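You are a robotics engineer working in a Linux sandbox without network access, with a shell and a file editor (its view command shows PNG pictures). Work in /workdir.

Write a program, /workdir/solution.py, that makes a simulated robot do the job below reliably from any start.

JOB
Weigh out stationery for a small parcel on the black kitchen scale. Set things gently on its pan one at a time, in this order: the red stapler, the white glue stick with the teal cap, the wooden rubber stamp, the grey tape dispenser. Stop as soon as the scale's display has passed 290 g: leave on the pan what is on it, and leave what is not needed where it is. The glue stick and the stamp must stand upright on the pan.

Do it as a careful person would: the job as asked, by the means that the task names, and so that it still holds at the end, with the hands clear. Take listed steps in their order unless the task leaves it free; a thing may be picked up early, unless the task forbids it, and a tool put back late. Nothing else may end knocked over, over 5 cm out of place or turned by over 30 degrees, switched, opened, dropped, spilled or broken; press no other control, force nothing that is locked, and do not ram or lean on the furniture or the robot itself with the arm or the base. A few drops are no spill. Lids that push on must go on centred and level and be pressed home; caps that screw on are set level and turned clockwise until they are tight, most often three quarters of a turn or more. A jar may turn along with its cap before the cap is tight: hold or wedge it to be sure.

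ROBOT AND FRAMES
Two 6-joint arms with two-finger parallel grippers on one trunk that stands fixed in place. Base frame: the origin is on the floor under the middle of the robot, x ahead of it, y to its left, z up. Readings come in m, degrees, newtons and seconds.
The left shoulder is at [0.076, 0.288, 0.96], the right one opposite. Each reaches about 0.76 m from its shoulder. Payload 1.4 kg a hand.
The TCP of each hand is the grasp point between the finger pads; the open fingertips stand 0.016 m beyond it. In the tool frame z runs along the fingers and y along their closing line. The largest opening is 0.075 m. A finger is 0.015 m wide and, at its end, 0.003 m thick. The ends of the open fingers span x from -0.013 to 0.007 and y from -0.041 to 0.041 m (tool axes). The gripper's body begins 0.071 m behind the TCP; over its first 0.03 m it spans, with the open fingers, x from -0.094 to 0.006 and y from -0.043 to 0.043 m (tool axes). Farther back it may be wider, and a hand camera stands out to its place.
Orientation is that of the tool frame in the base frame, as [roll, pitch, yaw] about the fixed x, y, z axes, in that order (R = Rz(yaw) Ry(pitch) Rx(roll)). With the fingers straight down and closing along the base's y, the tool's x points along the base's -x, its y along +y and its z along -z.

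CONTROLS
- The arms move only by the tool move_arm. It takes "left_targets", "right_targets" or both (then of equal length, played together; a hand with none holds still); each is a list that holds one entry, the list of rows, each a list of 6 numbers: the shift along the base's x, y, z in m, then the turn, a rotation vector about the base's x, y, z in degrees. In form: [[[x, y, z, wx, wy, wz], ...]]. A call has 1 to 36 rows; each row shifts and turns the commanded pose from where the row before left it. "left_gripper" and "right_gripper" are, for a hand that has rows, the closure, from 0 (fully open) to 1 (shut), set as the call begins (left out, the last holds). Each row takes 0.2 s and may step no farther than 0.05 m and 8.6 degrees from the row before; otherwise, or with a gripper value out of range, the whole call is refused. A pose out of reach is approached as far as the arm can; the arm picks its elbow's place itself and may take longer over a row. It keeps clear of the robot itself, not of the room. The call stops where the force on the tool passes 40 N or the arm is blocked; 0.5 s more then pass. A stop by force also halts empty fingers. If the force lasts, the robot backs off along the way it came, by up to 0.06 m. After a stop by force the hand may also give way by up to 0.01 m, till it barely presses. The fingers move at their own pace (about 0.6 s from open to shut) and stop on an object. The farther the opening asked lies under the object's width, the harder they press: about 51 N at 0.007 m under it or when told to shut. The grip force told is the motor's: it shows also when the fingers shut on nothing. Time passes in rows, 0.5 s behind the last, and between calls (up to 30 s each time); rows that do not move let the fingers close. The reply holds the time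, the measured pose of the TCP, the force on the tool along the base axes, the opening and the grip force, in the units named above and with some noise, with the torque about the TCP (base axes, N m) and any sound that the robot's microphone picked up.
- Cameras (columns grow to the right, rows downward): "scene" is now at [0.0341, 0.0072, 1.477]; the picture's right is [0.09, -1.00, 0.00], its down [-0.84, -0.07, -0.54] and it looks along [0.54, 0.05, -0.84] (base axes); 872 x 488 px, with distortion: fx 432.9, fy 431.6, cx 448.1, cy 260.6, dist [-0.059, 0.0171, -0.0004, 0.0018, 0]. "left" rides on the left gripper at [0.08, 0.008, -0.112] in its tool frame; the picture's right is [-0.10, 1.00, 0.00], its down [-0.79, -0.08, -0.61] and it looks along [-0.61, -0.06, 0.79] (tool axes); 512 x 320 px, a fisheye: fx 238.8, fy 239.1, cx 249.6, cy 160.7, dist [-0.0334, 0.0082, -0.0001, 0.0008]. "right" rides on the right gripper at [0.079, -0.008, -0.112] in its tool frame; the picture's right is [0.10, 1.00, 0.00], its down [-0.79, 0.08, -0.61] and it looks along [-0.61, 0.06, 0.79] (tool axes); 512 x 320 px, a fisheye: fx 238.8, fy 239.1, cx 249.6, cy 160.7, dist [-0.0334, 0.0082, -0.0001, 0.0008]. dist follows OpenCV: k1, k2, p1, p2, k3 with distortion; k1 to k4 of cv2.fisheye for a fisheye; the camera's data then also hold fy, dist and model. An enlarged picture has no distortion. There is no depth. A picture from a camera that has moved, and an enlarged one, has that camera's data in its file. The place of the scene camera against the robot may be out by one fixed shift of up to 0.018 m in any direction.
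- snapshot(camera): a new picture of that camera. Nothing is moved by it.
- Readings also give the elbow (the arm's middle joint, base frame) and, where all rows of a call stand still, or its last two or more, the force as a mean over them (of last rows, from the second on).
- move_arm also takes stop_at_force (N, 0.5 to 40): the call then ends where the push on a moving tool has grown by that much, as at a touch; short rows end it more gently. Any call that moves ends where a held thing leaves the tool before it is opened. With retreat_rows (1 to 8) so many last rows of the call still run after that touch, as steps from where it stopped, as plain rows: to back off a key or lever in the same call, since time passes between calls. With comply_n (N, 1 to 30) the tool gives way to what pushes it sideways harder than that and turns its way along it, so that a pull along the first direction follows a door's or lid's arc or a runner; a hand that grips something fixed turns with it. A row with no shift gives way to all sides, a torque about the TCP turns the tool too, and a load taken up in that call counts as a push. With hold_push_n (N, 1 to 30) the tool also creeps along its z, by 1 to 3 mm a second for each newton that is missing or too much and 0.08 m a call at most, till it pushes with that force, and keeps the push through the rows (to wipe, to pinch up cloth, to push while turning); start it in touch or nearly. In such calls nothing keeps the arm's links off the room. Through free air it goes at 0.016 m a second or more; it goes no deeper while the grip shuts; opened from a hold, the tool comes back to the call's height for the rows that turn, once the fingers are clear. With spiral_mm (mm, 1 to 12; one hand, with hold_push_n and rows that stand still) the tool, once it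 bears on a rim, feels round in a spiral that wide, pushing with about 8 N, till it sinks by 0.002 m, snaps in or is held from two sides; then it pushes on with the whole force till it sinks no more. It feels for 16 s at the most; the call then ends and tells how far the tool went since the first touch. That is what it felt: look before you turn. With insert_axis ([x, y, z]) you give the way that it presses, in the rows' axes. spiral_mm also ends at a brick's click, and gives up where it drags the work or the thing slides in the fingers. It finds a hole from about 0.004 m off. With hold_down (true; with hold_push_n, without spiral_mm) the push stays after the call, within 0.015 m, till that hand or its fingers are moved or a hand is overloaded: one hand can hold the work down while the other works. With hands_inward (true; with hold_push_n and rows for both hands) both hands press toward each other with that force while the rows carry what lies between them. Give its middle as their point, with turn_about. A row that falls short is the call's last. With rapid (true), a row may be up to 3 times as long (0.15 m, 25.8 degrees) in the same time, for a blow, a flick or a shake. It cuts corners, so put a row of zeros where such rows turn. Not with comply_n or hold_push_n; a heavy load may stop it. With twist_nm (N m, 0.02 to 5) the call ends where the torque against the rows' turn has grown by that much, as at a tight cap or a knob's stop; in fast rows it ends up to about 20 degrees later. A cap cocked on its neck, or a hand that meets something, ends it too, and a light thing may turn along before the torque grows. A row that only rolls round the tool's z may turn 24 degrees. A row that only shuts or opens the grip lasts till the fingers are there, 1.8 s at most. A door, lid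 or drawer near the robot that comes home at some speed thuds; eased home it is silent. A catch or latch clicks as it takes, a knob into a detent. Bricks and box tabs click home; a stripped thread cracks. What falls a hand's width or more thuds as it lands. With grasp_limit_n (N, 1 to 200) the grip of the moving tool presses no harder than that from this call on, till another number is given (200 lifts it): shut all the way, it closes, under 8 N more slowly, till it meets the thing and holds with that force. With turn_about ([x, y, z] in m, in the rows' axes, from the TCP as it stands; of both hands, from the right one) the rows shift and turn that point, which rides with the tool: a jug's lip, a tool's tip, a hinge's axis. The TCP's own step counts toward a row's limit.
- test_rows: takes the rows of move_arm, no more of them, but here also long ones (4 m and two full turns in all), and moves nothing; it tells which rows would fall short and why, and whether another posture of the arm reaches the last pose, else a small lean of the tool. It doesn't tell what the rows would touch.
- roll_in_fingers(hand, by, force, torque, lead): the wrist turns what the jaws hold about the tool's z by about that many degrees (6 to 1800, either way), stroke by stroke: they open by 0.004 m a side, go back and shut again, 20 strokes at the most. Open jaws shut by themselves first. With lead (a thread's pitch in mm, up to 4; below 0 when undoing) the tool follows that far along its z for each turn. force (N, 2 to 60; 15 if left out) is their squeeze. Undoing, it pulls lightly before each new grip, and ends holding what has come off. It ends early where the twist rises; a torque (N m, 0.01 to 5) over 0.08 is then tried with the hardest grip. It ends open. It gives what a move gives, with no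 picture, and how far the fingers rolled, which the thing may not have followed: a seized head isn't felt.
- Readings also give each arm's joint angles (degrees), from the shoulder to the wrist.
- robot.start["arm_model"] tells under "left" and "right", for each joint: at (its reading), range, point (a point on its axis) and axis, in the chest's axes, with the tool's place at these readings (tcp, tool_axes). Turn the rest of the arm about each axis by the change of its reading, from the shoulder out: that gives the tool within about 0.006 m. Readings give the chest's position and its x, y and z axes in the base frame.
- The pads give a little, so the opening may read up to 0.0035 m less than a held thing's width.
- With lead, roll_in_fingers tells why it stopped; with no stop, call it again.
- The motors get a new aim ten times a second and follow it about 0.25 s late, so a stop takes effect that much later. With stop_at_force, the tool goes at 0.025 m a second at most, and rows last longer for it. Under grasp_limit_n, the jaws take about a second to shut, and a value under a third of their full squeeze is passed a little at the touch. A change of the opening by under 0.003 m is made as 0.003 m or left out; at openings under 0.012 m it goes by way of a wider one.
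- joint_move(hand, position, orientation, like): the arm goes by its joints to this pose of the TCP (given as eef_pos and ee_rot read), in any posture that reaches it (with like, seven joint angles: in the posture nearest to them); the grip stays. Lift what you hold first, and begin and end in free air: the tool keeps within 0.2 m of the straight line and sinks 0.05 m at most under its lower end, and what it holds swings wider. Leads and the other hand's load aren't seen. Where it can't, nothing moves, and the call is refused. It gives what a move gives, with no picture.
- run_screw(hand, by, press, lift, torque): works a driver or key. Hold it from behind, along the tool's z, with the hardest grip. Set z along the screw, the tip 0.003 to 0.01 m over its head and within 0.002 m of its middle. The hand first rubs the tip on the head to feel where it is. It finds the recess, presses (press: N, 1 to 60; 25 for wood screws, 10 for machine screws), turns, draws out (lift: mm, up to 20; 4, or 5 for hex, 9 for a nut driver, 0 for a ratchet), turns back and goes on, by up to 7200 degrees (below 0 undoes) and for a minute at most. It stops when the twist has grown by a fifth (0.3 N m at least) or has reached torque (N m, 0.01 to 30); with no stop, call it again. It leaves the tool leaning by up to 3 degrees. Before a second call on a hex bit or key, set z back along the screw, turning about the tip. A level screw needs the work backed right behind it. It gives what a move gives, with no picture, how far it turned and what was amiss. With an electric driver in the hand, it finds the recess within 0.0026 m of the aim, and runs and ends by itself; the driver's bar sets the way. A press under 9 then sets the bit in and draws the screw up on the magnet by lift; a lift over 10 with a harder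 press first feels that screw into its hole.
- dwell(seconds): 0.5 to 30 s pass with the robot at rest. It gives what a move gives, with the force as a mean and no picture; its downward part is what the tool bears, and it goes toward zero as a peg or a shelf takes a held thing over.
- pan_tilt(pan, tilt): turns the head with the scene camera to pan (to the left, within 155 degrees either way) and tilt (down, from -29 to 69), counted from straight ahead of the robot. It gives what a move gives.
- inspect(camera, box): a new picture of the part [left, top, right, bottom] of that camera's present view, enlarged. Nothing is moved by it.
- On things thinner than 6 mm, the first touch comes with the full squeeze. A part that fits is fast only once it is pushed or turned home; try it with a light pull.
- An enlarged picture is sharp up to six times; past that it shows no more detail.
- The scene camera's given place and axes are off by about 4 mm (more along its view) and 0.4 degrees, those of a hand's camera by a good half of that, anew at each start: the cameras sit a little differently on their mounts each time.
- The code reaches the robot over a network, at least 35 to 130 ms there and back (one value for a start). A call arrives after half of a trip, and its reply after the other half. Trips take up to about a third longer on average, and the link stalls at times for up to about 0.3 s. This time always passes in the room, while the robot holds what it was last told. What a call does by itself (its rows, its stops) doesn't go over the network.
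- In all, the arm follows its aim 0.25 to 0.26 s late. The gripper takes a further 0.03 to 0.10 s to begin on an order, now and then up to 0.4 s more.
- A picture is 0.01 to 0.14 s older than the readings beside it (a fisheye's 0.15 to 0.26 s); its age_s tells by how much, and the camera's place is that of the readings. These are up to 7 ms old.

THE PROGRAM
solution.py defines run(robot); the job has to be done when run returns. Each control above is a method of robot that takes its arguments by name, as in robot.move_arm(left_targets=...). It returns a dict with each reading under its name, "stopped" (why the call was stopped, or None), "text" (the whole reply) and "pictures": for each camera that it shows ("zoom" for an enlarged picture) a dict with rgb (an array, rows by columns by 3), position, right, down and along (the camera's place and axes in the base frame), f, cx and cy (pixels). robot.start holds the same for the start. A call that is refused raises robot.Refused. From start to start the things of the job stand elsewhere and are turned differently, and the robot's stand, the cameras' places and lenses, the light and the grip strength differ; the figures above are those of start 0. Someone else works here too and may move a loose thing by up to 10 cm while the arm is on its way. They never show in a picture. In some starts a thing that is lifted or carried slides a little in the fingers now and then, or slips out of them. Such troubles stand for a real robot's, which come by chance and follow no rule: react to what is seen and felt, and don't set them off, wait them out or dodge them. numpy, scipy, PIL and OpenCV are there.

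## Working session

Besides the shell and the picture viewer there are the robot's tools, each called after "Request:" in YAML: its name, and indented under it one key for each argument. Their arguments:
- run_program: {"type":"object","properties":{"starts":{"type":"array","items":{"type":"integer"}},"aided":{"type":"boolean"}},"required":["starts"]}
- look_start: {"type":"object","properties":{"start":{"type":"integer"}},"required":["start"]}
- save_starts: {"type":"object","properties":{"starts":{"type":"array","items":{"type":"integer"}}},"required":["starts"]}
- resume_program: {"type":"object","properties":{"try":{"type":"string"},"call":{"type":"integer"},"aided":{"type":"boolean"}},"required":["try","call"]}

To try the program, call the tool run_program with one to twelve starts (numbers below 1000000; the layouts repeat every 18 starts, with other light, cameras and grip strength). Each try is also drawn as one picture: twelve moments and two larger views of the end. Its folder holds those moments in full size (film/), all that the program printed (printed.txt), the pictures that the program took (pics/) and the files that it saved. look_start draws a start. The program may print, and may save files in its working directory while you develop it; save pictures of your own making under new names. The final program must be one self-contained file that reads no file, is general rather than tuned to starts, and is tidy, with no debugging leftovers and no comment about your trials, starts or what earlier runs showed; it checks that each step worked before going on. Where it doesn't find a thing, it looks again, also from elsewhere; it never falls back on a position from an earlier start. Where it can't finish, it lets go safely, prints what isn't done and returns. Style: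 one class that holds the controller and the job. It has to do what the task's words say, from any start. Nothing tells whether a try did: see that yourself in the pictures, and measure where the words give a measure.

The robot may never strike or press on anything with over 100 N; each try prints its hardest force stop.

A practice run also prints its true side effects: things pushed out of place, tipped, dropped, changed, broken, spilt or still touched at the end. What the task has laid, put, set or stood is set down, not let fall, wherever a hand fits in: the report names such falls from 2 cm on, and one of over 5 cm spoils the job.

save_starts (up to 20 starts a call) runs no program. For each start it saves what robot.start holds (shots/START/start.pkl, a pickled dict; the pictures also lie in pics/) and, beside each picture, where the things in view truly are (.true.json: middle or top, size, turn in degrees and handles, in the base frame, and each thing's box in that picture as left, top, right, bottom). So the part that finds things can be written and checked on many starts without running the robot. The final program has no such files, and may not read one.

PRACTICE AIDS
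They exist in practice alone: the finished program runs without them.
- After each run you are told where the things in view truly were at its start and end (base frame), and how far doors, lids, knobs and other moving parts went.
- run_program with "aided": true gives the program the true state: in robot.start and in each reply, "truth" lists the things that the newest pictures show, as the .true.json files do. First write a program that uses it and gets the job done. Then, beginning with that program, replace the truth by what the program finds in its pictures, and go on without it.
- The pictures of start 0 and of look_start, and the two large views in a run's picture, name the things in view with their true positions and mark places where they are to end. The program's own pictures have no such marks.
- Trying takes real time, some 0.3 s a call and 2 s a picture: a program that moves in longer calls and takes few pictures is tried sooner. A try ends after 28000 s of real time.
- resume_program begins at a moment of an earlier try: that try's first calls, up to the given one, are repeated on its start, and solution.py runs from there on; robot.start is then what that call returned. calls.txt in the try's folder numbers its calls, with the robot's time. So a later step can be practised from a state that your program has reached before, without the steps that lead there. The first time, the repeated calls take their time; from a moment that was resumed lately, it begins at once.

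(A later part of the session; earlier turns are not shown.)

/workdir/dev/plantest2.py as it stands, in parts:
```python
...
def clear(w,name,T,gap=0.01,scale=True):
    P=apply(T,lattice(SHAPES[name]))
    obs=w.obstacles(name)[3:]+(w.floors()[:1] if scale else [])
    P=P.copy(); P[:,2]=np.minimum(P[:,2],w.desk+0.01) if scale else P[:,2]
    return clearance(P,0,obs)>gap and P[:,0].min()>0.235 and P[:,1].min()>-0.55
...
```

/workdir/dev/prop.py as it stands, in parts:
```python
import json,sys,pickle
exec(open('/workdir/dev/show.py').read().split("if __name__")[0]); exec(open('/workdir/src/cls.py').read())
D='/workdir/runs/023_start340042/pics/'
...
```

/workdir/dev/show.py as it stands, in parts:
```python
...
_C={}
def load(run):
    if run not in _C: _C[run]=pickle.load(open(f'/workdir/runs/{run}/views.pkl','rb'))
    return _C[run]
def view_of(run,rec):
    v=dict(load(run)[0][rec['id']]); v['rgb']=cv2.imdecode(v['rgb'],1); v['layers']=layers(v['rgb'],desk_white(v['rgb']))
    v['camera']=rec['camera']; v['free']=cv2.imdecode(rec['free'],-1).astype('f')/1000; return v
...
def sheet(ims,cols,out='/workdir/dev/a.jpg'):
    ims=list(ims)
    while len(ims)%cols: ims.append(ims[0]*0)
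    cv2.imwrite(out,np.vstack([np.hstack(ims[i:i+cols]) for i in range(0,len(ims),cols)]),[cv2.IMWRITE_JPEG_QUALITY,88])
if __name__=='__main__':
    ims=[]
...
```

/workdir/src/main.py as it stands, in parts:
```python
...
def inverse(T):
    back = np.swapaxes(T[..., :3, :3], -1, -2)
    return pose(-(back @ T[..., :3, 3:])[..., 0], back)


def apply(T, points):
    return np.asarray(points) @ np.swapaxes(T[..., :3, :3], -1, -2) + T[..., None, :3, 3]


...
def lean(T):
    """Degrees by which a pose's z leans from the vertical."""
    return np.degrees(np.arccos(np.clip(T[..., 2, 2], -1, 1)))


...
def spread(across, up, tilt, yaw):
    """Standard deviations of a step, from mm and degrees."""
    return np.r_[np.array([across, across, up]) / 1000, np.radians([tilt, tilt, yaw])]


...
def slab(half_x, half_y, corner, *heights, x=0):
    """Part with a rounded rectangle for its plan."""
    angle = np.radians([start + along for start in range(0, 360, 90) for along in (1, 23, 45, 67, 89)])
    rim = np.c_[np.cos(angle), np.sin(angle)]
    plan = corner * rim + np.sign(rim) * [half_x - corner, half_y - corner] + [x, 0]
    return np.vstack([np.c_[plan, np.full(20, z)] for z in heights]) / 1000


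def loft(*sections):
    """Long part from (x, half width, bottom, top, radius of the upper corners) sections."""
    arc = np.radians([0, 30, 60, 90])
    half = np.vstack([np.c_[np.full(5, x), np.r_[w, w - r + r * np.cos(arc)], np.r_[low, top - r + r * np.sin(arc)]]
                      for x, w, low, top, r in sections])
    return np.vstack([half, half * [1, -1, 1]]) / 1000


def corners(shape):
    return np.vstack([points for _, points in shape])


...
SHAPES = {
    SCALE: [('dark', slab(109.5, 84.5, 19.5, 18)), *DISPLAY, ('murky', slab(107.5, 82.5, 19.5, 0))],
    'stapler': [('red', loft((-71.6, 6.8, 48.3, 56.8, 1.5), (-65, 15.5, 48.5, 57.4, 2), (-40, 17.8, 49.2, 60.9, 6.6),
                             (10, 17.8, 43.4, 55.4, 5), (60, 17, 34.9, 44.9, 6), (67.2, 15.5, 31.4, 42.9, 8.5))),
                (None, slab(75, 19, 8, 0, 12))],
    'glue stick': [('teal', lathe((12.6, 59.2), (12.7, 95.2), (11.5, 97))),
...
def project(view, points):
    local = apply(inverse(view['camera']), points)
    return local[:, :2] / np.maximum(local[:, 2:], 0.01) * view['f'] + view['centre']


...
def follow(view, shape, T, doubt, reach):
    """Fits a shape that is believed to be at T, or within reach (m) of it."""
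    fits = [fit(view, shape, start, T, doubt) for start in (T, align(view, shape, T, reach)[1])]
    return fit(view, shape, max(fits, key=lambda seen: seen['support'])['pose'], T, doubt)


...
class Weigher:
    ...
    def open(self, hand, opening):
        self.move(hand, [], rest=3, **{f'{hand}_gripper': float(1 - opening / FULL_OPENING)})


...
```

Request:
run_program:
  starts: [2160,2180,2201,2167,2188,2209]
  aided: true

```text
start 2160: the program ran to its end; ended at 167 s after 116 calls; force stops 0; side effects: none; picture: runs/026_start2160/film.png
truly, at the start (base frame, m): stapler middle [0.566, -0.288, 0.756], turned 133.0 degrees; kitchen scale pan top [0.615, -0.05, 0.758], turned -90.0 degrees; glue stick middle [0.38, 0.021, 0.788], turned -139.0 degrees; rubber stamp middle [0.517, 0.152, 0.779], turned 133.0 degrees; tape dispenser middle [0.602, -0.423, 0.776], turned -161.0 degrees; brown paper bag middle [0.43, -0.725, 0.885]; kitchen scale tare button middle [0.511, -0.105, 0.759], slid to -0.0 (shut 0.0, open 0.002); kitchen scale middle [0.597, -0.05, 0.749], turned -90.0 degrees; stapler arm middle [0.565, -0.287, 0.781], turned to -0.0 degrees (shut 0.0, open 9.0)
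truly, at the end (base frame, m): stapler middle [0.617, -0.099, 0.774], turned -180.0 degrees; kitchen scale pan top [0.615, -0.05, 0.758], turned -90.0 degrees; glue stick middle [0.38, 0.021, 0.788], turned -139.0 degrees; rubber stamp middle [0.517, 0.152, 0.779], turned 133.0 degrees; tape dispenser middle [0.602, -0.423, 0.776], turned -161.0 degrees; brown paper bag middle [0.43, -0.725, 0.885]
truly, parts that move: kitchen scale tare button slides from 0 (shut) to 2 (open) mm: -0 at the start, -0 to -0 on the way, -0 at the end; stapler arm turns from 0 (shut) to 9 (open) degrees: -0 at the start, -0 to 0.5 on the way, -0 at the end; button of the front black pen slides from 0 (shut) to 6 (open) mm: -0 at the start, -0 to -0 on the way, -0 at the end; button of the side black pen slides from 0 (shut) to 6 (open) mm: -0 at the start, -0 to -0 on the way, -0 at the end
staged [['prop', 'stapler', 0.028, 47, 0], ['stop', 'glue stick']]
The display reads 0 g.
Starting over: staged slip.
The display reads 230 g.

start 2180: the program ran to its end; ended at 149 s after 102 calls; force stops 0; side effects: none; picture: runs/026_start2180/film.png
truly, at the start (base frame, m): stapler middle [0.474, -0.243, 0.756], turned -96.0 degrees; kitchen scale pan top [0.536, -0.05, 0.758], turned -90.0 degrees; glue stick middle [0.338, 0.12, 0.788], turned -159.0 degrees; rubber stamp middle [0.378, 0.198, 0.779], turned 26.0 degrees; tape dispenser middle [0.442, -0.401, 0.776], turned -31.0 degrees; brown paper bag middle [0.33, -0.725, 0.885]; kitchen scale tare button middle [0.432, -0.105, 0.759], slid to -0.0 (shut 0.0, open 0.002); kitchen scale middle [0.518, -0.05, 0.749], turned -90.0 degrees; stapler arm middle [0.474, -0.244, 0.781], turned to -0.0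 degrees (shut 0.0, open 9.0)
truly, at the end (base frame, m): stapler middle [0.538, -0.091, 0.774], turned 180.0 degrees; kitchen scale pan top [0.536, -0.05, 0.758], turned -90.0 degrees; glue stick middle [0.338, 0.12, 0.788], turned -159.0 degrees; rubber stamp middle [0.378, 0.198, 0.779], turned 26.0 degrees; tape dispenser middle [0.442, -0.401, 0.776], turned -31.0 degrees; brown paper bag middle [0.33, -0.725, 0.885]; kitchen scale tare button middle [0.432, -0.105, 0.759], slid to -0.0 (shut 0.0, open 0.002)
truly, parts that move: kitchen scale tare button slides from 0 (shut) to 2 (open) mm: -0 at the start, -0 to -0 on the way, -0 at the end; stapler arm turns from 0 (shut) to 9 (open) degrees: -0 at the start, -0 to -0 on the way, -0 at the end; button of the front black pen slides from 0 (shut) to 6 (open) mm: -0 at the start, -0 to -0 on the way, -0 at the end; button of the side black pen slides from 0 (shut) to 6 (open) mm: -0 at the start, -0 to -0 on the way, -0 at the end; button of the rear black pen slides from 0 (shut) to 6 (open) mm: -0 at the start, -0 to -0 on the way, -0 at the end
staged [['prop', 'stapler', 0.02, 45, 8], ['stop', 'glue stick']]
The display reads 0 g.
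Starting over: staged slip.
The display reads 230 g.

start 2201: the program ran to its end; ended at 146 s after 110 calls; force stops 0; side effects: none; picture: runs/026_start2201/film.png
truly, at the start (base frame, m): stapler middle [0.507, -0.261, 0.756], turned -110.0 degrees; kitchen scale pan top [0.601, -0.05, 0.758], turned -90.0 degrees; glue stick middle [0.371, 0.041, 0.788], turned -1.0 degrees; rubber stamp middle [0.36, 0.174, 0.779], turned -133.0 degrees; tape dispenser middle [0.503, -0.465, 0.776], turned 174.0 degrees; brown paper bag middle [0.38, -0.725, 0.885]; stapler arm middle [0.506, -0.262, 0.781], turned to -0.0 degrees (shut 0.0, open 9.0); kitchen scale tare button middle [0.497, -0.105, 0.759], slid to -0.0 (shut 0.0, open 0.002); kitchen scale middle [0.583, -0.05, 0.749], turned -90.0 degrees
truly, at the end (base frame, m): stapler middle [0.603, -0.099, 0.774], turned -179.0 degrees; kitchen scale pan top [0.601, -0.05, 0.758], turned -90.0 degrees; glue stick middle [0.371, 0.041, 0.788], turned -1.0 degrees; rubber stamp middle [0.36, 0.174, 0.779], turned -133.0 degrees; tape dispenser middle [0.503, -0.465, 0.776], turned 174.0 degrees; brown paper bag middle [0.38, -0.725, 0.885]
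truly, parts that move: stapler arm turns from 0 (shut) to 9 (open) degrees: -0 at the start, -0 to 0.2 on the way, -0 at the end; kitchen scale tare button slides from 0 (shut) to 2 (open) mm: -0 at the start, -0 to -0 on the way, -0 at the end; button of the front black pen slides from 0 (shut) to 6 (open) mm: -0 at the start, -0 to -0 on the way, -0 at the end; button of the side black pen slides from 0 (shut) to 6 (open) mm: -0 at the start, -0 to -0 on the way, -0 at the end; button of the rear black pen slides from 0 (shut) to 6 (open) mm: -0 at the start, -0 to -0 on the way, -0 at the end
staged [['prop', 'stapler', 0.034, 48, -10], ['stop', 'glue stick']]
The display reads 0 g.
Starting over: the stapler is not in the fingers.
The display reads 230 g.

start 2167: the program ran to its end; ended at 359 s after 381 calls; force stops 0; side effects: stapler tipped; picture: runs/026_start2167/film.png
truly, at the start (base frame, m): stapler middle [0.38, -0.329, 0.756], turned 0.0 degrees; kitchen scale pan top [0.478, -0.159, 0.758], turned -90.0 degrees; glue stick middle [0.311, -0.058, 0.788], turned -161.0 degrees; rubber stamp middle [0.382, 0.172, 0.779], turned 112.0 degrees; tape dispenser middle [0.433, -0.463, 0.776], turned 41.0 degrees; kitchen scale tare button middle [0.374, -0.214, 0.759], slid to -0.0 (shut 0.0, open 0.002); stapler arm middle [0.381, -0.329, 0.781], turned to -0.0 degrees (shut 0.0, open 9.0); kitchen scale middle [0.46, -0.159, 0.749], turned -90.0 degrees; green highlighter cap middle [0.711, -0.395, 0.847], turned -163.0 degrees
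truly, at the end (base frame, m): stapler middle [0.498, 0.088, 0.759], turned -23.0 degrees; kitchen scale pan top [0.478, -0.159, 0.758], turned -90.0 degrees; glue stick middle [0.311, -0.058, 0.788], turned -161.0 degrees; rubber stamp middle [0.382, 0.172, 0.779], turned 112.0 degrees; tape dispenser middle [0.433, -0.463, 0.776], turned 41.0 degrees; kitchen scale tare button middle [0.374, -0.214, 0.759], slid to -0.0 (shut 0.0, open 0.002); kitchen scale middle [0.46, -0.159, 0.749], turned -90.0 degrees; brown paper bag middle [0.33, -0.775, 0.885]
truly, parts that move: kitchen scale tare button slides from 0 (shut) to 2 (open) mm: -0 at the start, -0 to -0 on the way, -0 at the end; stapler arm turns from 0 (shut) to 9 (open) degrees: -0 at the start, -0 to 9 on the way, -0 at the end; button of the front black pen slides from 0 (shut) to 6 (open) mm: -0 at the start, -0 to -0 on the way, -0 at the end; button of the side black pen slides from 0 (shut) to 6 (open) mm: -0 at the start, -0 to -0 on the way, -0 at the end
staged [['prop', 'stapler', 0.028, 47, 0], ['stop', 'glue stick']]
The display reads 0 g.
Starting over: staged slip.
Starting over: there is no way to move the stapler.
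Starting over: there is no way to move the stapler.
Starting over: there is no way to move the stapler.
Starting over: there is no way to move the stapler.
Starting over: there is no way to move the stapler.
Not done: the display was not seen to pass 290 g; there is no way to move the stapler.
The stapler is not known to be in its place on the pan.

start 2188: the program ran to its end; ended at 155 s after 114 calls; force stops 0; side effects: none; picture: runs/026_start2188/film.png
truly, at the start (base frame, m): stapler middle [0.44, -0.281, 0.756], turned 82.0 degrees; kitchen scale pan top [0.519, -0.05, 0.758], turned -90.0 degrees; glue stick middle [0.304, 0.059, 0.788], turned 124.0 degrees; rubber stamp middle [0.271, 0.272, 0.779], turned 72.0 degrees; tape dispenser middle [0.449, -0.479, 0.776], turned 135.0 degrees; brown paper bag middle [0.33, -0.725, 0.885]; kitchen scale middle [0.501, -0.05, 0.749], turned -90.0 degrees; stapler arm middle [0.44, -0.28, 0.781], turned to -0.0 degrees (shut 0.0, open 9.0); kitchen scale tare button middle [0.415, -0.105, 0.759], slid to -0.0 (shut 0.0, open 0.002); note sheet middle [0.678, 0.337, 0.74], its own corners [[0.63, 0.413, 0.74], [0.59, 0.322, 0.74], [0.727, 0.26, 0.74], [0.767, 0.352, 0.74]], 100% lying open
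truly, at the end (base frame, m): stapler middle [0.516, -0.09, 0.774], turned 0.0 degrees; kitchen scale pan top [0.519, -0.05, 0.758], turned -90.0 degrees; glue stick middle [0.304, 0.059, 0.788], turned 124.0 degrees; rubber stamp middle [0.271, 0.272, 0.779], turned 72.0 degrees; tape dispenser middle [0.449, -0.479, 0.776], turned 135.0 degrees; brown paper bag middle [0.33, -0.725, 0.885]; kitchen scale tare button middle [0.415, -0.105, 0.759], slid to -0.0 (shut 0.0, open 0.002)
truly, parts that move: stapler arm turns from 0 (shut) to 9 (open) degrees: -0 at the start, -0 to 0.5 on the way, -0 at the end; kitchen scale tare button slides from 0 (shut) to 2 (open) mm: -0 at the start, -0 to -0 on the way, -0 at the end; button of the front black pen slides from 0 (shut) to 6 (open) mm: -0 at the start, -0 to -0 on the way, -0 at the end; button of the side black pen slides from 0 (shut) to 6 (open) mm: -0 at the start, -0 to -0 on the way, -0 at the end
staged [['prop', 'stapler', 0.02, 45, 8], ['stop', 'glue stick']]
The display reads 0 g.
Starting over: staged slip.
The display reads 230 g.

start 2209: the program ran to its end; ended at 159 s after 117 calls; force stops 0; side effects: none; picture: runs/026_start2209/film.png
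truly, at the start (base frame, m): stapler middle [0.517, -0.226, 0.756], turned -12.0 degrees; kitchen scale pan top [0.548, -0.05, 0.758], turned -90.0 degrees; glue stick middle [0.426, 0.076, 0.788], turned 72.0 degrees; rubber stamp middle [0.412, 0.227, 0.779], turned -52.0 degrees; tape dispenser middle [0.516, -0.417, 0.776], turned 58.0 degrees; kitchen scale tare button middle [0.444, -0.105, 0.759], slid to -0.0 (shut 0.0, open 0.002); brown paper bag middle [0.43, -0.725, 0.885]; kitchen scale middle [0.53, -0.05, 0.749], turned -90.0 degrees; stapler arm middle [0.518, -0.226, 0.781], turned to -0.0 degrees (shut 0.0, open 9.0)
truly, at the end (base frame, m): stapler middle [0.544, -0.09, 0.774], turned 0.0 degrees; kitchen scale pan top [0.548, -0.05, 0.758], turned -90.0 degrees; glue stick middle [0.426, 0.076, 0.788], turned 72.0 degrees; rubber stamp middle [0.412, 0.227, 0.779], turned -52.0 degrees; tape dispenser middle [0.516, -0.417, 0.776], turned 58.0 degrees; brown paper bag middle [0.43, -0.725, 0.885]
truly, parts that move: kitchen scale tare button slides from 0 (shut) to 2 (open) mm: -0 at the start, -0 to -0 on the way, -0 at the end; stapler arm turns from 0 (shut) to 9 (open) degrees: -0 at the start, -0 to 0.2 on the way, -0 at the end; button of the front black pen slides from 0 (shut) to 6 (open) mm: -0 at the start, -0 to -0 on the way, -0 at the end; button of the blue pen slides from 0 (shut) to 6 (open) mm: -0 at the start, -0 to -0 on the way, -0 at the end
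staged [['prop', 'stapler', 0.034, 48, -10], ['stop', 'glue stick']]
The display reads 0 g.
Starting over: the right hand does not get where it is sent.
The display reads 230 g.
```

```bash
cd /workdir; for s in 2160 2180 2201 2188 2209; do echo == $s; awk '/STAGED/{p=1} p' runs/026_start$s/log.txt | grep "recognise #[0-9]* stapler\|find stapler\|PLAN\|!!\|STOPPED" | cut -c1-150 | head -5; done; echo == 2167;  awk '/STAGED/{p=1} p' runs/026_start2167/log.txt | grep "recognise #[0-9]* stapler\|find stapler\|PLAN\|!!\|STOPPED\|carry\|RELEASE" | cut -c1-170 | head -70
```

```text
== 2160
 118.1 !! deliver staged slip
 124.9    recognise #78 stapler at [ 545. -180.  772.] m0.90 v1.00 s136 (0.582 -0.181 0.748 yaw 180 lean 0.0)
 124.9   find stapler vs truth [-4.8  0.8] yaw -0 tilt 0
 124.9 PLAN stapler right (0.582 -0.181 0.748 yaw 180 lean 0.0) heading -0 tilt 35 0.1s
 163.8    recognise #113 stapler at [ 590. -100.  772.] m0.90 v1.00 s136 (0.618 -0.097 0.765 yaw -180 lean 0.1)
== 2180
 107.3 !! deliver staged slip
 113.5    recognise #69 stapler at [ 470. -185.  776.] m0.87 v1.00 s132 (0.509 -0.178 0.752 yaw -172 lean 0.1)
 113.5   find stapler vs truth [-4.7 -0.1] yaw -0 tilt 0
 113.5 PLAN stapler right (0.509 -0.178 0.752 yaw -172 lean 0.1) heading 8 tilt 25 0.1s
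 146.3    recognise #99 stapler at [ 510. -100.  776.] m0.89 v1.00 s134 (0.542 -0.096 0.769 yaw 180 lean 0.1)
== 2201
  95.9    STOPPED stopped in row 6 (right hand): the held thing left the tool; the commanded pose is now the measured one
  98.1 !! deliver the stapler is not in the fingers
 105.9    recognise #70 stapler at [ 530. -185.  780.] m0.88 v1.00 s134 (0.567 -0.188 0.755 yaw 175 lean 0.1)
 105.9   find stapler vs truth [-4.8  0.5] yaw 1 tilt 0
 105.9 PLAN stapler right (0.567 -0.188 0.755 yaw 175 lean 0.1) heading -5 tilt 35 0.1s
== 2188
 110.7 !! deliver staged slip
 116.8    recognise #75 stapler at [ 465. -190.  767.] m0.95 v1.00 s143 (0.494 -0.181 0.742 yaw 7 lean 0.1)
 116.8   find stapler vs truth [2.8 1.1] yaw 0 tilt 0
 116.8 PLAN stapler right (0.494 -0.181 0.742 yaw 7 lean 0.1) heading 7 tilt 25 0.1s
 151.8    recognise #111 stapler at [ 510. -105.  767.] m0.95 v1.00 s143 (0.529 -0.097 0.760 yaw -0 lean 0.1)
== 2209
 109.3 !! deliver the right hand does not get where it is sent
 116.2    recognise #77 stapler at [ 495. -205.  769.] m0.96 v1.00 s145 (0.522 -0.204 0.746 yaw -7 lean 0.1)
 116.2   find stapler vs truth [2.9 0.3] yaw -0 tilt 0
 116.2 PLAN stapler right (0.522 -0.204 0.746 yaw -7 lean 0.1) heading -7 tilt 25 0.1s
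 155.5    recognise #113 stapler at [545. -90. 769.] m0.95 v1.00 s144 (0.562 -0.083 0.763 yaw 0 lean 0.0)
== 2167
 109.0 !! deliver staged slip
 114.6    recognise #70 stapler at [ 395. -245.  767.] m0.84 v1.00 s127 (0.431 -0.285 0.756 yaw -1 lean 55.8)
 114.6   find stapler vs truth [ 4.  10.5] yaw -0 tilt 57
 114.6 PLAN stapler right (0.431 -0.285 0.756 yaw -1 lean 55.8) heading -1 tilt 18 1.2s
 137.3   carry (0.434 -0.281 0.768 yaw -0 lean 56.3) vs truth [4.4 9.5] yaw 8 tilt 60 -> scale (0.051 0.264 0.008 yaw -0 lean 25.0) 35 top 38
 141.3   carry (0.452 -0.186 0.794 yaw -1 lean 48.9) vs truth [4.5 8.5] yaw 8 tilt 53 -> scale (0.051 0.264 0.008 yaw -0 lean 25.0) 27 top 38
 144.8   carry (0.467 -0.085 0.788 yaw -1 lean 40.7) vs truth [4.  9.2] yaw 8 tilt 46 -> scale (0.051 0.264 0.008 yaw -0 lean 25.0) 18 top 38
 148.4   carry (0.484 0.010 0.769 yaw -1 lean 32.6) vs truth [ 4.7 10.9] yaw 8 tilt 38 -> scale (0.051 0.264 0.008 yaw -0 lean 25.0) 10 top 18
 151.8   carry (0.502 0.101 0.764 yaw -0 lean 25.1) vs truth [ 4.8 10.6] yaw 8 tilt 31 -> scale (0.050 0.265 0.008 yaw 0 lean 25.0) 3 top 18
 161.5 RELEASE right
 175.2    recognise #123 stapler at [525.  95. 767.] m0.71 v1.00 s107 (0.477 0.069 0.758 yaw -21 lean 54.9)
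 175.2   find stapler vs truth [-2.  10.2] yaw 2 tilt 91
 175.2 PLAN stapler right (0.477 0.069 0.758 yaw -21 lean 54.9) heading -21 tilt 41 1.8s
 193.0    recognise #140 stapler at [535. 105. 767.] m0.54 v1.00 s72 (0.492 0.070 0.763 yaw -23 lean 90.0)
 193.0   find stapler vs truth [16.3 15.9] yaw -0 tilt 91
 193.0 !! take there is no way to move the stapler
 208.2    recognise #168 stapler at [520. 100. 767.] m0.71 v1.00 s108 (0.477 0.069 0.758 yaw -21 lean 54.9)
 208.2   find stapler vs truth [-1.7 10. ] yaw 2 tilt 91
 208.2 PLAN stapler right (0.477 0.069 0.758 yaw -21 lean 54.9) heading -21 tilt 41 1.6s
 223.5    recognise #183 stapler at [530. 105. 767.] m0.55 v1.00 s73 (0.488 0.070 0.763 yaw -23 lean 90.0)
 223.5   find stapler vs truth [13.  15.7] yaw -0 tilt 91
 223.5 !! take there is no way to move the stapler
 238.7    recognise #211 stapler at [520. 100. 767.] m0.71 v1.00 s107 (0.477 0.069 0.758 yaw -21 lean 54.8)
 238.7   find stapler vs truth [-1.4  9.8] yaw 2 tilt 91
 238.7 PLAN stapler right (0.477 0.069 0.758 yaw -21 lean 54.8) heading -21 tilt 41 1.5s
 253.7    recognise #226 stapler at [530. 105. 767.] m0.53 v1.00 s72 (0.490 0.069 0.763 yaw -23 lean 90.0)
 253.7   find stapler vs truth [14.6 14.6] yaw -0 tilt 91
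 253.7 !! take there is no way to move the stapler
 268.5    recognise #254 stapler at [520. 100. 767.] m0.71 v1.00 s107 (0.476 0.069 0.758 yaw -21 lean 54.9)
 268.5   find stapler vs truth [-2.3 10.3] yaw 2 tilt 91
 268.5 PLAN stapler right (0.476 0.069 0.758 yaw -21 lean 54.9) heading -21 tilt 41 1.6s
 283.8    recognise #269 stapler at [530. 105. 767.] m0.53 v1.00 s73 (0.491 0.070 0.762 yaw -23 lean 90.0)
 283.8   find stapler vs truth [15.7 15.4] yaw -0 tilt 91
 283.8 !! take there is no way to move the stapler
 298.9    recognise #297 stapler at [525.  95. 767.] m0.70 v1.00 s106 (0.476 0.069 0.758 yaw -21 lean 54.8)
 298.9   find stapler vs truth [-2.1 10.2] yaw 2 tilt 91
 298.9 PLAN stapler right (0.476 0.069 0.758 yaw -21 lean 54.8) heading -21 tilt 41 1.6s
 314.1    recognise #312 stapler at [530. 105. 767.] m0.55 v1.00 s73 (0.489 0.070 0.762 yaw -23 lean 90.0)
 314.1   find stapler vs truth [13.7 15.8] yaw -0 tilt 91
 314.1 !! take there is no way to move the stapler
 329.1    recognise #340 stapler at [520. 100. 767.] m0.70 v1.00 s106 (0.476 0.069 0.758 yaw -21 lean 54.9)
 329.1   find stapler vs truth [-2.3 10.3] yaw 2 tilt 91
 329.1 PLAN stapler right (0.476 0.069 0.758 yaw -21 lean 54.9) heading -21 tilt 41 1.6s
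 344.2    recognise #355 stapler at [535. 105. 767.] m0.54 v1.00 s72 (0.491 0.069 0.762 yaw -23 lean 90.0)
 344.2   find stapler vs truth [16.1 15. ] yaw -0 tilt 91
 344.2 !! take there is no way to move the stapler
```

```bash
cd /workdir; awk '/STAGED/{p=1} p' runs/026_start2167/log.txt | grep -v "sight\|display" | awk '$1>114 && $1<194' | cut -c1-165 | grep -v "fit #.*\(scale\|glue\|stamp\|tape\)" | head -70; python3 dev/show.py 026_start2167:stapler:70,123,140
```

```text
 114.6    move right 9 [ 204. -388. 1004.] miss [4.2 2.0 4.4 | -0.6 -0.5 0.0] w 74.9 f 0 F [3.2, 0.8, 2.1]
 114.6 SURVEY
 114.6    recognise #70 stapler at [ 395. -245.  767.] m0.84 v1.00 s127 (0.431 -0.285 0.756 yaw -1 lean 55.8)
 114.6   find stapler vs truth [ 4.  10.5] yaw -0 tilt 57
 114.6 MAKE_SURE_OF scale
 114.6 MAKE_SURE_OF stapler
 114.6 TAKE stapler
 114.6 MAKE_SURE_OF stapler
 114.6 PLAN stapler right (0.431 -0.285 0.756 yaw -1 lean 55.8) heading -1 tilt 18 1.2s
 121.4    move right 9 [ 427. -270.  936.] miss [-2.6 -2.1 -2.1 | -0.4 -0.0 0.0] w 74.9 f 0 F [-4.3, 0.3, -1.2]
 121.4 CLOSE_IN right stapler
 123.0    move right 0 [ 427. -270.  936.] miss [-2.6 -2.0 -2.1 | -0.4 -0.0 0.0] w 74.9 f 0 F [-3.6, 0.2, -1.0]
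 123.0     fit #78 right stapler m0.78 v1.00 s114 [0.0 1.3 0.2 | 0.1 -0.0 0.4]
 123.0   spot (0.431 -0.284 0.757 yaw -1 lean 55.7) vs truth [ 3.8 11.7] yaw 0 tilt 57
 125.3    move right 1 [ 431. -294.  830.] miss [1.4 1.4 2.8 | 0.1 -0.0 -0.0] w 74.9 f 0 F [0.0, 1.0, 1.3]
 126.4    move right 1 [ 429. -296.  828.] miss [-0.9 -0.7 0.4 | 0.1 0.1 -0.0] w 74.9 f 0 F [0.1, 0.5, 1.4]
 126.4     fit #81 right stapler m0.56 v1.00 s84 [-0.1 -3.0 0.5 | -0.1 0.0 -0.1]
 126.4   spot (0.431 -0.287 0.757 yaw -1 lean 55.8) vs truth [3.8 8.8] yaw 0 tilt 57
 128.1    move right 1 [ 430. -270.  788.] miss [0.3 -0.5 1.3 | 0.5 -0.2 0.0] w 74.9 f 0 F [-1.3, -0.1, 1.2]
 128.1     fit #83 right stapler m0.60 v0.98 s89 [2.1 7.3 -2.2 | 0.1 -0.0 0.7]
 128.1   spot (0.433 -0.280 0.755 yaw -0 lean 55.7) vs truth [ 5.5 16. ] yaw 1 tilt 57
 129.4    move right 1 [ 432. -262.  784.] miss [0.1 0.7 -0.0 | 0.3 -0.2 -0.0] w 74.9 f 0 F [-3.0, 0.0, 0.4]
 129.4     fit #85 right stapler m0.74 v1.00 s111 [0.3 0.7 -0.5 | 0.0 -0.0 0.3]
 129.4   spot (0.433 -0.279 0.754 yaw 0 lean 55.7) vs truth [ 5.7 16.8] yaw 1 tilt 57
 132.9    move right 0 [ 432. -263.  782.] miss [0.4 -0.4 -2.6 | -0.5 -0.1 -0.2] w 49.0 f 24 F [-0.9, 0.3, 0.5]
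 132.9 DELIVER
 134.1    move right 1 [ 426. -264.  794.] miss [-6.3 -0.5 -5.9 | -0.1 1.8 -0.1] w 49.0 f 24 F [0.5, -0.5, -4.0]
 135.2    move right 1 [ 432. -264.  797.] miss [0.2 -0.6 -2.2 | -0.3 0.1 -0.1] w 49.0 f 23 F [0.8, -0.7, -3.9]
 136.3    move right 1 [ 431. -265.  798.] miss [-1.3 -1.5 -1.3 | -0.3 0.3 0.2] w 49.0 f 24 F [-1.2, -0.4, -3.9]
 137.3    move right 1 [ 432. -263.  799.] miss [-0.0 -0.4 -0.6 | -0.3 -0.3 0.0] w 49.0 f 24 F [3.2, -1.6, -3.7]
 137.3   carry (0.434 -0.281 0.768 yaw -0 lean 56.3) vs truth [4.4 9.5] yaw 8 tilt 60 -> scale (0.051 0.264 0.008 yaw -0 lean 25.0) 35 top 38
 141.3    move right 10 [ 451. -171.  825.] miss [0.8 -3.2 -0.3 | -0.8 0.1 -0.9] w 49.0 f 24 F [-7.6, 0.3, -0.6]
 141.3   carry (0.452 -0.186 0.794 yaw -1 lean 48.9) vs truth [4.5 8.5] yaw 8 tilt 53 -> scale (0.051 0.264 0.008 yaw -0 lean 25.0) 27 top 38
 144.8    move right 10 [466. -77. 821.] miss [-1.2 1.9 -4.1 | -0.1 -0.0 -0.1] w 49.0 f 24 F [-3.6, -2.0, -1.7]
 144.8   carry (0.467 -0.085 0.788 yaw -1 lean 40.7) vs truth [4.  9.2] yaw 8 tilt 46 -> scale (0.051 0.264 0.008 yaw -0 lean 25.0) 18 top 38
 148.4    move right 10 [483.  14. 803.] miss [-0.5 -2.7 -0.9 | -0.2 0.7 -0.3] w 49.0 f 24 F [-4.2, -2.0, 0.4]
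 148.4   carry (0.484 0.010 0.769 yaw -1 lean 32.6) vs truth [ 4.7 10.9] yaw 8 tilt 38 -> scale (0.051 0.264 0.008 yaw -0 lean 25.0) 10 top 18
 151.8    move right 10 [501. 100. 798.] miss [2.1 1.2 -3.7 | -0.1 -0.1 -0.2] w 49.0 f 24 F [-4.8, -2.5, 0.7]
 151.8    recognise #104 scale at [ 445. -190.  751.] m0.76 v0.64 s111 (0.449 -0.165 0.742 yaw -0 lean 0.1)
 151.8    recognise #105 scale at [ 540. -305.  751.] m0.63 v0.39 s13 (0.503 -0.310 0.742 yaw -68 lean 0.1)
 151.8    recognise #106 scale at [595.  10. 751.] m0.56 v0.48 s17 (0.547 0.023 0.742 yaw -24 lean 0.0)
 151.8    recognise #107 scale at [585. 480. 751.] m0.10 v1.00 s34 (0.674 0.566 0.742 yaw 178 lean 0.3)
 151.8   find scale 
 151.8   carry (0.502 0.101 0.764 yaw -0 lean 25.1) vs truth [ 4.8 10.6] yaw 8 tilt 31 -> scale (0.050 0.265 0.008 yaw 0 lean 25.0) 3 top 18
 151.8 LOWER right
 155.1    move right 1 [500. 100. 791.] miss [1.0 0.9 1.7 | 0.1 -0.1 -0.1] w 49.0 f 24 F [0.0, 0.4, 0.2]
 156.2    move right 1 [499. 100. 790.] miss [0.8 0.4 0.6 | 0.2 -0.1 -0.1] w 49.0 f 24 F [-0.2, 0.0, 0.0]
 157.0    move right 1 [498.  98. 787.] miss [-1.0 -0.9 -0.5 | -0.0 -0.0 -0.1] w 49.0 f 23 F [1.6, 0.8, -1.5]
 157.9    move right 1 [498. 100. 787.] miss [-0.9 0.9 1.6 | 0.1 -0.0 -0.0] w 49.0 f 24 F [-6.5, -3.5, 1.7]
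 158.9    move right 1 [499. 100. 787.] miss [0.7 0.5 1.7 | 0.2 -0.1 0.1] w 49.0 f 24 F [-7.4, -5.1, 3.1]
 159.8    move right 1 [500. 100. 786.] miss [1.1 0.7 1.6 | 0.3 -0.2 0.2] w 49.0 f 23 F [0.6, 0.0, 0.6]
 160.7    move right 1 [499. 101. 786.] miss [0.2 1.8 2.3 | 0.3 -0.5 0.4] w 49.0 f 23 F [3.9, 1.5, -2.5]
 161.5    move right 1 [500.  99. 786.] miss [1.8 -0.2 1.9 | 0.5 -0.4 -0.0] w 49.0 f 23 F [-0.4, 1.3, -3.1]
 161.5 RELEASE right
 163.2    move right 0 [499.  99. 786.] miss [0.9 0.2 2.0 | 0.6 -0.4 0.1] w 60.8 f 0 F [0.1, -0.2, -0.5]
 167.7    move right 1 [477.  35. 785.] miss [-2.8 2.8 -0.9 | 0.0 0.7 -0.1] w 61.6 f 2 F [3.3, 3.3, -0.2]
 170.1    move right 1 [482.  35. 951.] miss [4.4 0.3 4.2 | 0.4 -1.3 0.3] w 60.8 f 0 F [6.3, 1.6, -3.0]
 175.2    move right 9 [ 198. -388. 1002.] miss [-2.1 2.1 2.0 | 0.1 -0.4 0.3] w 74.9 f 0 F [1.7, -0.9, 2.2]
 175.2 SURVEY
 175.2    recognise #123 stapler at [525.  95. 767.] m0.71 v1.00 s107 (0.477 0.069 0.758 yaw -21 lean 54.9)
 175.2   find stapler vs truth [-2.  10.2] yaw 2 tilt 91
 175.2 MAKE_SURE_OF scale
 175.2 MAKE_SURE_OF stapler
 175.2 TAKE stapler
 175.2 MAKE_SURE_OF stapler
 175.2 PLAN stapler right (0.477 0.069 0.758 yaw -21 lean 54.9) heading -21 tilt 41 1.8s
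 185.9    move right 9 [482.  83. 942.] miss [2.3 -3.5 4.5 | 0.2 0.3 0.2] w 74.9 f 0 F [-4.4, -5.5, -1.1]
 185.9 CLOSE_IN right stapler
 187.6    move right 0 [482.  83. 943.] miss [2.4 -3.5 4.7 | 0.2 0.3 0.2] w 74.9 f 0 F [-4.0, -4.5, -0.5]
 187.6     fit #135 right stapler m0.60 v0.93 s60 [0.9 8.5 -0.5 | -0.1 0.1 -0.7]
```

View /workdir/dev/a.jpg

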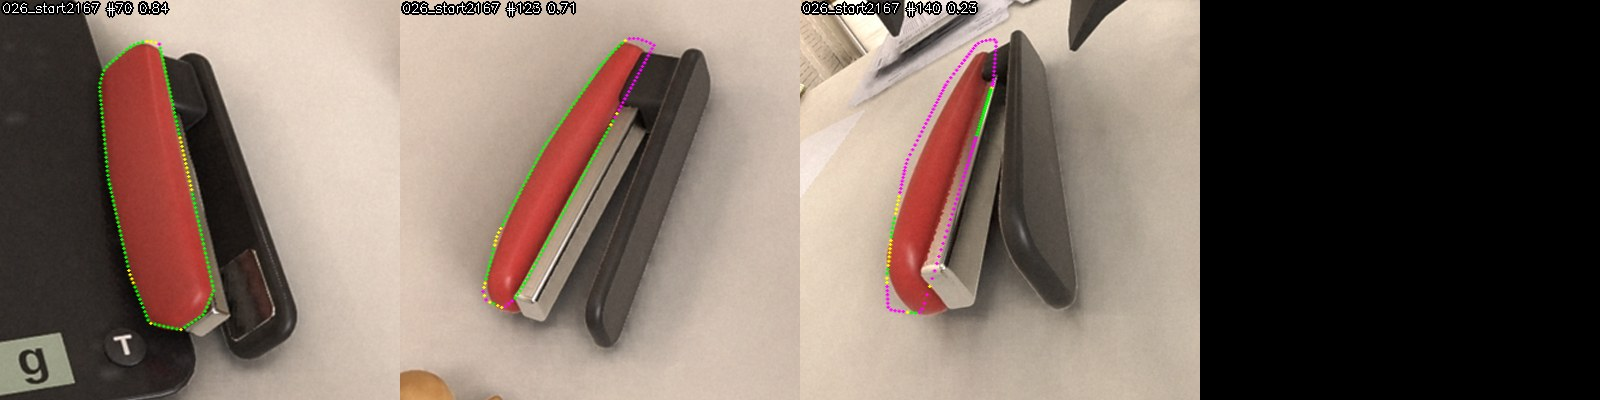

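```bash
cd /workdir; awk '$1>187 && $1<194' runs/026_start2167/log.txt | cut -c1-220 | head -20; grep -c . runs/026_start2167/log.txt; grep -l "lean 9\|lean 8" runs/*/log.txt | tr '\n' ' '; ls runs/*/views.pkl | wc -l
```

```text
 187.6    move right 0 [482.  83. 943.] miss [2.4 -3.5 4.7 | 0.2 0.3 0.2] w 74.9 f 0 F [-4.0, -4.5, -0.5]
 187.6     fit #135 right stapler m0.60 v0.93 s60 [0.9 8.5 -0.5 | -0.1 0.1 -0.7]
 187.6   spot (0.477 0.078 0.758 yaw -22 lean 55.0) vs truth [-0.8 18.6] yaw 1 tilt 91
 189.8    move right 1 [471.  71. 827.] miss [0.5 2.7 -0.7 | 0.3 -0.3 -0.1] w 74.9 f 0 F [0.4, -0.9, 2.1]
 190.9    move right 1 [469.  67. 823.] miss [-1.5 -1.0 -4.6 | -0.3 0.4 -0.2] w 74.9 f 0 F [0.8, 2.0, -0.6]
 191.9    move right 1 [470.  67. 825.] miss [-0.4 -0.9 -2.6 | -0.4 0.1 0.1] w 74.9 f 0 F [0.4, -0.1, -1.4]
 193.0    move right 1 [471.  68. 827.] miss [0.4 0.4 -0.4 | 0.0 -0.1 0.0] w 74.9 f 0 F [2.8, 2.2, -2.2]
 193.0     fit #140 right stapler m0.23 v1.00 s34 [-1.9 -8.5 -0.5 | -0.0 -0.0 1.5]
 193.0    recognise #140 stapler at [535. 105. 767.] m0.54 v1.00 s72 (0.492 0.070 0.763 yaw -23 lean 90.0)
 193.0   find stapler vs truth [16.3 15.9] yaw -0 tilt 91
 193.0   spot (0.492 0.070 0.763 yaw -23 lean 90.0) vs truth [16.3 15.9] yaw -0 tilt 91
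 193.0    test_rows left hand would fall short: row 11, 12, 13, 14, 15, 16, 17, 18, 19, 20, 21, 22, 23, 24, 25, 26, 27, 28, 29, 30, 31, 32, 33 (row 11: the arm would meet the other arm; short by 0.021 m and 0.0 degrees; 
 193.0    test_rows left hand would fall short: row 11, 12, 13, 14, 15, 16, 17, 18, 19, 20, 21, 22, 23, 24, 25, 26, 27, 28, 29, 30, 31, 32, 33 (row 11: the arm would meet the other arm; short by 0.023 m and 0.0 degrees; 
 193.0    test_rows left hand would fall short: row 11, 13, 14, 15, 16, 17, 18, 19, 20, 21, 22, 23, 24, 25, 26, 27, 28, 29, 30, 31, 32, 33 (row 11: the arm would meet the other arm; short by 0.016 m and 0.0 degrees; anot
 193.0    test_rows left hand would fall short: row 11, 13, 14, 15, 16, 17, 18, 19, 20, 21, 22, 23, 24, 25, 26, 27, 28, 29, 30, 31, 32, 33 (row 11: the arm would meet the other arm; short by 0.018 m and 0.0 degrees; no c
 193.0    test_rows left hand would fall short: row 11, 13, 14, 15, 16, 17, 18, 19, 20, 21, 22, 23, 24, 25, 26, 27, 28 (row 11: the arm would meet the other arm; short by 0.026 m and 0.0 degrees; no clear posture reaches
 193.0    test_rows left hand would fall short: row 11, 13, 14, 15, 16, 17, 18, 19, 20, 21, 22, 23, 24, 25, 26, 27, 28 (row 11: the arm would meet the other arm; short by 0.021 m and 0.0 degrees; no clear posture reaches
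 193.0    test_rows left hand would fall short: row 11, 13, 14, 15, 16, 17, 18, 19, 20, 21, 22, 23, 24, 25, 26, 27, 28, 29, 30, 31, 32, 33, 34 (row 11: the arm would meet the other arm; short by 0.012 m and 0.0 degrees; 
 193.0    test_rows left hand would fall short: row 11, 13, 14, 15, 16, 17, 18, 19, 20, 21, 22, 23, 24, 25, 26, 27, 28, 29, 30, 31, 32, 33, 34 (row 11: the arm would meet the other arm; short by 0.015 m and 0.0 degrees; 
 193.0    test_rows left hand would fall short: row 11, 12, 13, 14, 15, 16, 17, 18, 19, 20, 21, 22, 23, 24, 25, 26, 27, 28, 29, 30, 31, 32, 33, 34 (row 11: the arm would meet the other arm; short by 0.021 m and 0.0 degre
549
runs/010_start3/log.txt runs/011_start306/log.txt runs/011_start508/log.txt runs/014_start2163/log.txt runs/014_start2182/log.txt runs/015_start2163/log.txt runs/015_start2182/log.txt runs/015_start2207/log.txt runs/016_start2163/log.txt runs/016_start2182/log.txt runs/016_start2196/log.txt runs/016_start2228/log.txt runs/017_start2182/log.txt runs/017_start2228/log.txt runs/018_start2179/log.txt runs/018_start2182/log.txt runs/018_start2191/log.txt runs/018_start2208/log.txt runs/021_start2179/log.txt runs/021_start2182/log.txt runs/021_start2191/log.txt runs/021_start2208/log.txt runs/022_start2186/log.txt runs/022_start2207/log.txt runs/022_start2208/log.txt runs/026_start2167/log.txt 77
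```

```bash
cd /workdir; cat > dev/side.py <<'E'
exec(open('/workdir/dev/show.py').read().split("if __name__")[0])
def wire(v,shape,T,size=520,label='',margin=20):
    a=project(v,apply(T,corners(shape))); lo,hi=a.min(0)-margin,a.max(0)+margin; mid=(lo+hi)/2; k=size/(hi-lo).max()
    M=np.array([[k,0,size/2-k*mid[0]],[0,k,size/2-k*mid[1]]])
    im=cv2.warpAffine((255*(v['rgb'][:,:,::-1]/255.)**0.65).astype(np.uint8),M,(size,size),flags=cv2.INTER_CUBIC)
    for (c,P),col in zip(shape,[(0,255,0),(255,255,0),(0,255,255),(255,0,255),(255,0,0)]):
        p=project(v,apply(T,P))@M[:,:2].T+M[:,2]; cv2.polylines(im,[cv2.convexHull(np.int32(p*8))],True,col,1,cv2.LINE_AA,shift=3)
    cv2.putText(im,label,(2,12),0,0.42,(0,0,0),3); cv2.putText(im,label,(2,12),0,0.42,(255,255,255),1)
    return im
if __name__=='__main__':
    L=[]
    for f in sorted(glob.glob('runs/02[1256]*/views.pkl')):
        run=f.split('/')[1]
        for r in load(run)[1]:
            if r['what']=='stapler' and lean(r['pose'])>80 and r['match']>0.6:
                eye=apply(inverse(r['pose']),[r['camera'][:3,3]])[0]
                L.append((run,r['id'],load(run)[0][r['id']]['name'],round(r['match'],2),np.round(eye*1000).tolist()))
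        _C.clear()
    for l in L: print(l)
E
python3 dev/side.py | cut -c1-110 | head -70
```

```text
('021_start2179', 59, 'right', np.float64(0.69), [123.0, 9.0, 59.0])
('021_start2179', 65, 'scene', np.float64(0.68), [532.0, -707.0, -177.0])
('021_start2179', 123, 'right', np.float64(0.72), [124.0, 9.0, 58.0])
('021_start2179', 128, 'right', np.float64(0.71), [124.0, 10.0, 59.0])
('021_start2179', 131, 'right', np.float64(0.71), [124.0, 10.0, 59.0])
('021_start2179', 134, 'right', np.float64(0.72), [123.0, 10.0, 59.0])
('021_start2179', 145, 'right', np.float64(0.73), [123.0, 10.0, 59.0])
('021_start2182', 58, 'right', np.float64(0.78), [116.0, 8.0, 79.0])
('021_start2182', 64, 'scene', np.float64(0.62), [500.0, -707.0, -201.0])
('021_start2182', 77, 'right', np.float64(0.73), [105.0, -154.0, 61.0])
('021_start2182', 120, 'right', np.float64(0.78), [116.0, 8.0, 78.0])
('021_start2182', 123, 'right', np.float64(0.74), [116.0, 8.0, 78.0])
('021_start2182', 126, 'right', np.float64(0.76), [116.0, 8.0, 78.0])
('021_start2182', 136, 'right', np.float64(0.77), [116.0, 8.0, 78.0])
('021_start2191', 58, 'right', np.float64(0.83), [-122.0, -5.0, 66.0])
('021_start2191', 64, 'scene', np.float64(0.63), [-517.0, 707.0, -105.0])
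('021_start2191', 97, 'scene', np.float64(0.78), [-408.0, 713.0, -71.0])
('021_start2191', 148, 'right', np.float64(0.82), [-120.0, -5.0, 68.0])
('021_start2191', 151, 'right', np.float64(0.79), [-121.0, -5.0, 68.0])
('021_start2191', 154, 'right', np.float64(0.74), [-121.0, -5.0, 68.0])
('021_start2191', 166, 'right', np.float64(0.72), [-121.0, -5.0, 67.0])
('021_start2208', 56, 'right', np.float64(0.73), [118.0, 6.0, 77.0])
('021_start2208', 62, 'scene', np.float64(0.73), [416.0, -694.0, -191.0])
('021_start2208', 101, 'scene', np.float64(0.73), [398.0, -704.0, -170.0])
('021_start2208', 110, 'right', np.float64(0.62), [120.0, -126.0, 44.0])
('021_start2208', 110, 'right', np.float64(0.63), [120.0, -126.0, 44.0])
('021_start2208', 163, 'right', np.float64(0.77), [119.0, 7.0, 75.0])
('021_start2208', 166, 'right', np.float64(0.79), [119.0, 7.0, 77.0])
('021_start2208', 176, 'right', np.float64(0.78), [118.0, 7.0, 77.0])
('022_start2184', 57, 'right', np.float64(0.7), [-115.0, -9.0, 66.0])
('022_start2184', 84, 'right', np.float64(0.78), [-125.0, -0.0, 45.0])
('022_start2184', 87, 'right', np.float64(0.68), [-125.0, 1.0, 45.0])
('022_start2184', 103, 'right', np.float64(0.66), [-125.0, 1.0, 45.0])
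('022_start2186', 57, 'right', np.float64(0.9), [-109.0, -7.0, 85.0])
('022_start2186', 63, 'scene', np.float64(0.71), [-420.0, 711.0, -95.0])
('022_start2186', 77, 'right', np.float64(0.63), [-122.0, 78.0, 40.0])
('022_start2186', 122, 'right', np.float64(0.88), [-108.0, -7.0, 85.0])
('022_start2186', 125, 'right', np.float64(0.88), [-108.0, -7.0, 91.0])
('022_start2186', 128, 'right', np.float64(0.91), [-110.0, -7.0, 83.0])
('022_start2186', 143, 'right', np.float64(0.91), [-110.0, -7.0, 83.0])
('022_start2193', 55, 'right', np.float64(0.79), [117.0, 8.0, 79.0])
('022_start2193', 80, 'right', np.float64(0.68), [-105.0, 16.0, 95.0])
('022_start2193', 83, 'right', np.float64(0.65), [-104.0, 18.0, 94.0])
('022_start2193', 86, 'right', np.float64(0.63), [-104.0, 18.0, 94.0])
('022_start2193', 91, 'right', np.float64(0.61), [-104.0, 18.0, 94.0])
('022_start2202', 56, 'right', np.float64(0.72), [-119.0, -9.0, 70.0])
('022_start2202', 84, 'right', np.float64(0.7), [-129.0, 2.0, 49.0])
('022_start2202', 87, 'right', np.float64(0.66), [-130.0, 3.0, 48.0])
('022_start2202', 98, 'right', np.float64(0.67), [-130.0, 3.0, 48.0])
('022_start2207', 57, 'right', np.float64(0.75), [112.0, 9.0, 76.0])
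('022_start2207', 63, 'scene', np.float64(0.74), [484.0, -708.0, -180.0])
('022_start2207', 68, 'right', np.float64(0.68), [127.0, -212.0, 67.0])
('022_start2207', 71, 'right', np.float64(0.63), [125.0, -118.0, 52.0])
('022_start2207', 117, 'right', np.float64(0.72), [118.0, 10.0, 67.0])
('022_start2207', 120, 'right', np.float64(0.76), [117.0, 10.0, 67.0])
('022_start2207', 123, 'right', np.float64(0.77), [117.0, 10.0, 67.0])
('022_start2207', 132, 'right', np.float64(0.77), [117.0, 10.0, 67.0])
('022_start2208', 55, 'right', np.float64(0.73), [118.0, 7.0, 77.0])
('022_start2208', 61, 'scene', np.float64(0.74), [416.0, -697.0, -190.0])
('022_start2208', 119, 'right', np.float64(0.75), [118.0, 7.0, 77.0])
('022_start2208', 122, 'right', np.float64(0.78), [119.0, 7.0, 77.0])
('022_start2208', 125, 'right', np.float64(0.79), [118.0, 7.0, 77.0])
('022_start2208', 135, 'right', np.float64(0.78), [118.0, 7.0, 77.0])
('025_start340042', 118, 'right', np.float64(0.72), [114.0, 7.0, 77.0])
('025_start340042', 121, 'right', np.float64(0.79), [114.0, 7.0, 77.0])
('025_start340042', 124, 'right', np.float64(0.77), [108.0, 7.0, 87.0])
('025_start340042', 127, 'right', np.float64(0.78), [107.0, 8.0, 86.0])
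('025_start340042', 137, 'right', np.float64(0.81), [107.0, 8.0, 86.0])
('026_start2160', 62, 'right', np.float64(0.67), [130.0, 8.0, 44.0])
('026_start2160', 98, 'right', np.float64(0.68), [129.0, 9.0, 45.0])
```

```bash
cd /workdir; cat > dev/side2.py <<'E'
exec(open('/workdir/dev/side.py').read().split("if __name__")[0])
ARM=SHAPES['stapler'][0]
SH=[ARM,(None,loft((-70,9,35,49,0),(45,9,21,38,0))),('dark',slab(13,15,2,10,34,x=53)),('dark',slab(75,19,8,2,10))]
CASES=[('021_start2179',65),('021_start2191',97),('022_start2207',68),('022_start2207',71),('022_start2186',77),('026_start2167',70)]
def get(run,i):
    r=[r for r in load(run)[1] if r['id']==i and r['what']=='stapler'][-1]; return view_of(run,r),r['pose']
if __name__=='__main__':
    ims=[]
    for run,i in CASES:
        v,T=get(run,i); s=follow(v,SH,T,spread(6,3,3,4),0.01); ims.append(wire(v,SH,s['pose'],label='%s %d m%.2f s%.0f l%.0f'%(run,i,s['match'],s['support'],lean(s['pose']))))
    sheet(ims,3)
E
python3 dev/side2.py
```

```text
Traceback (most recent call last):
  File "/workdir/dev/side2.py", line 1, in <module>
    exec(open('/workdir/dev/side.py').read().split("if __name__")[0])
    ~~~~^^^^^^^^^^^^^^^^^^^^^^^^^^^^^^^^^^^^^^^^^^^^^^^^^^^^^^^^^^^^^
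  File "<string>", line 1
    exec(open('/workdir/dev/show.py').read().split("
                                                   ^
SyntaxError: unterminated string literal (detected at line 1)
```

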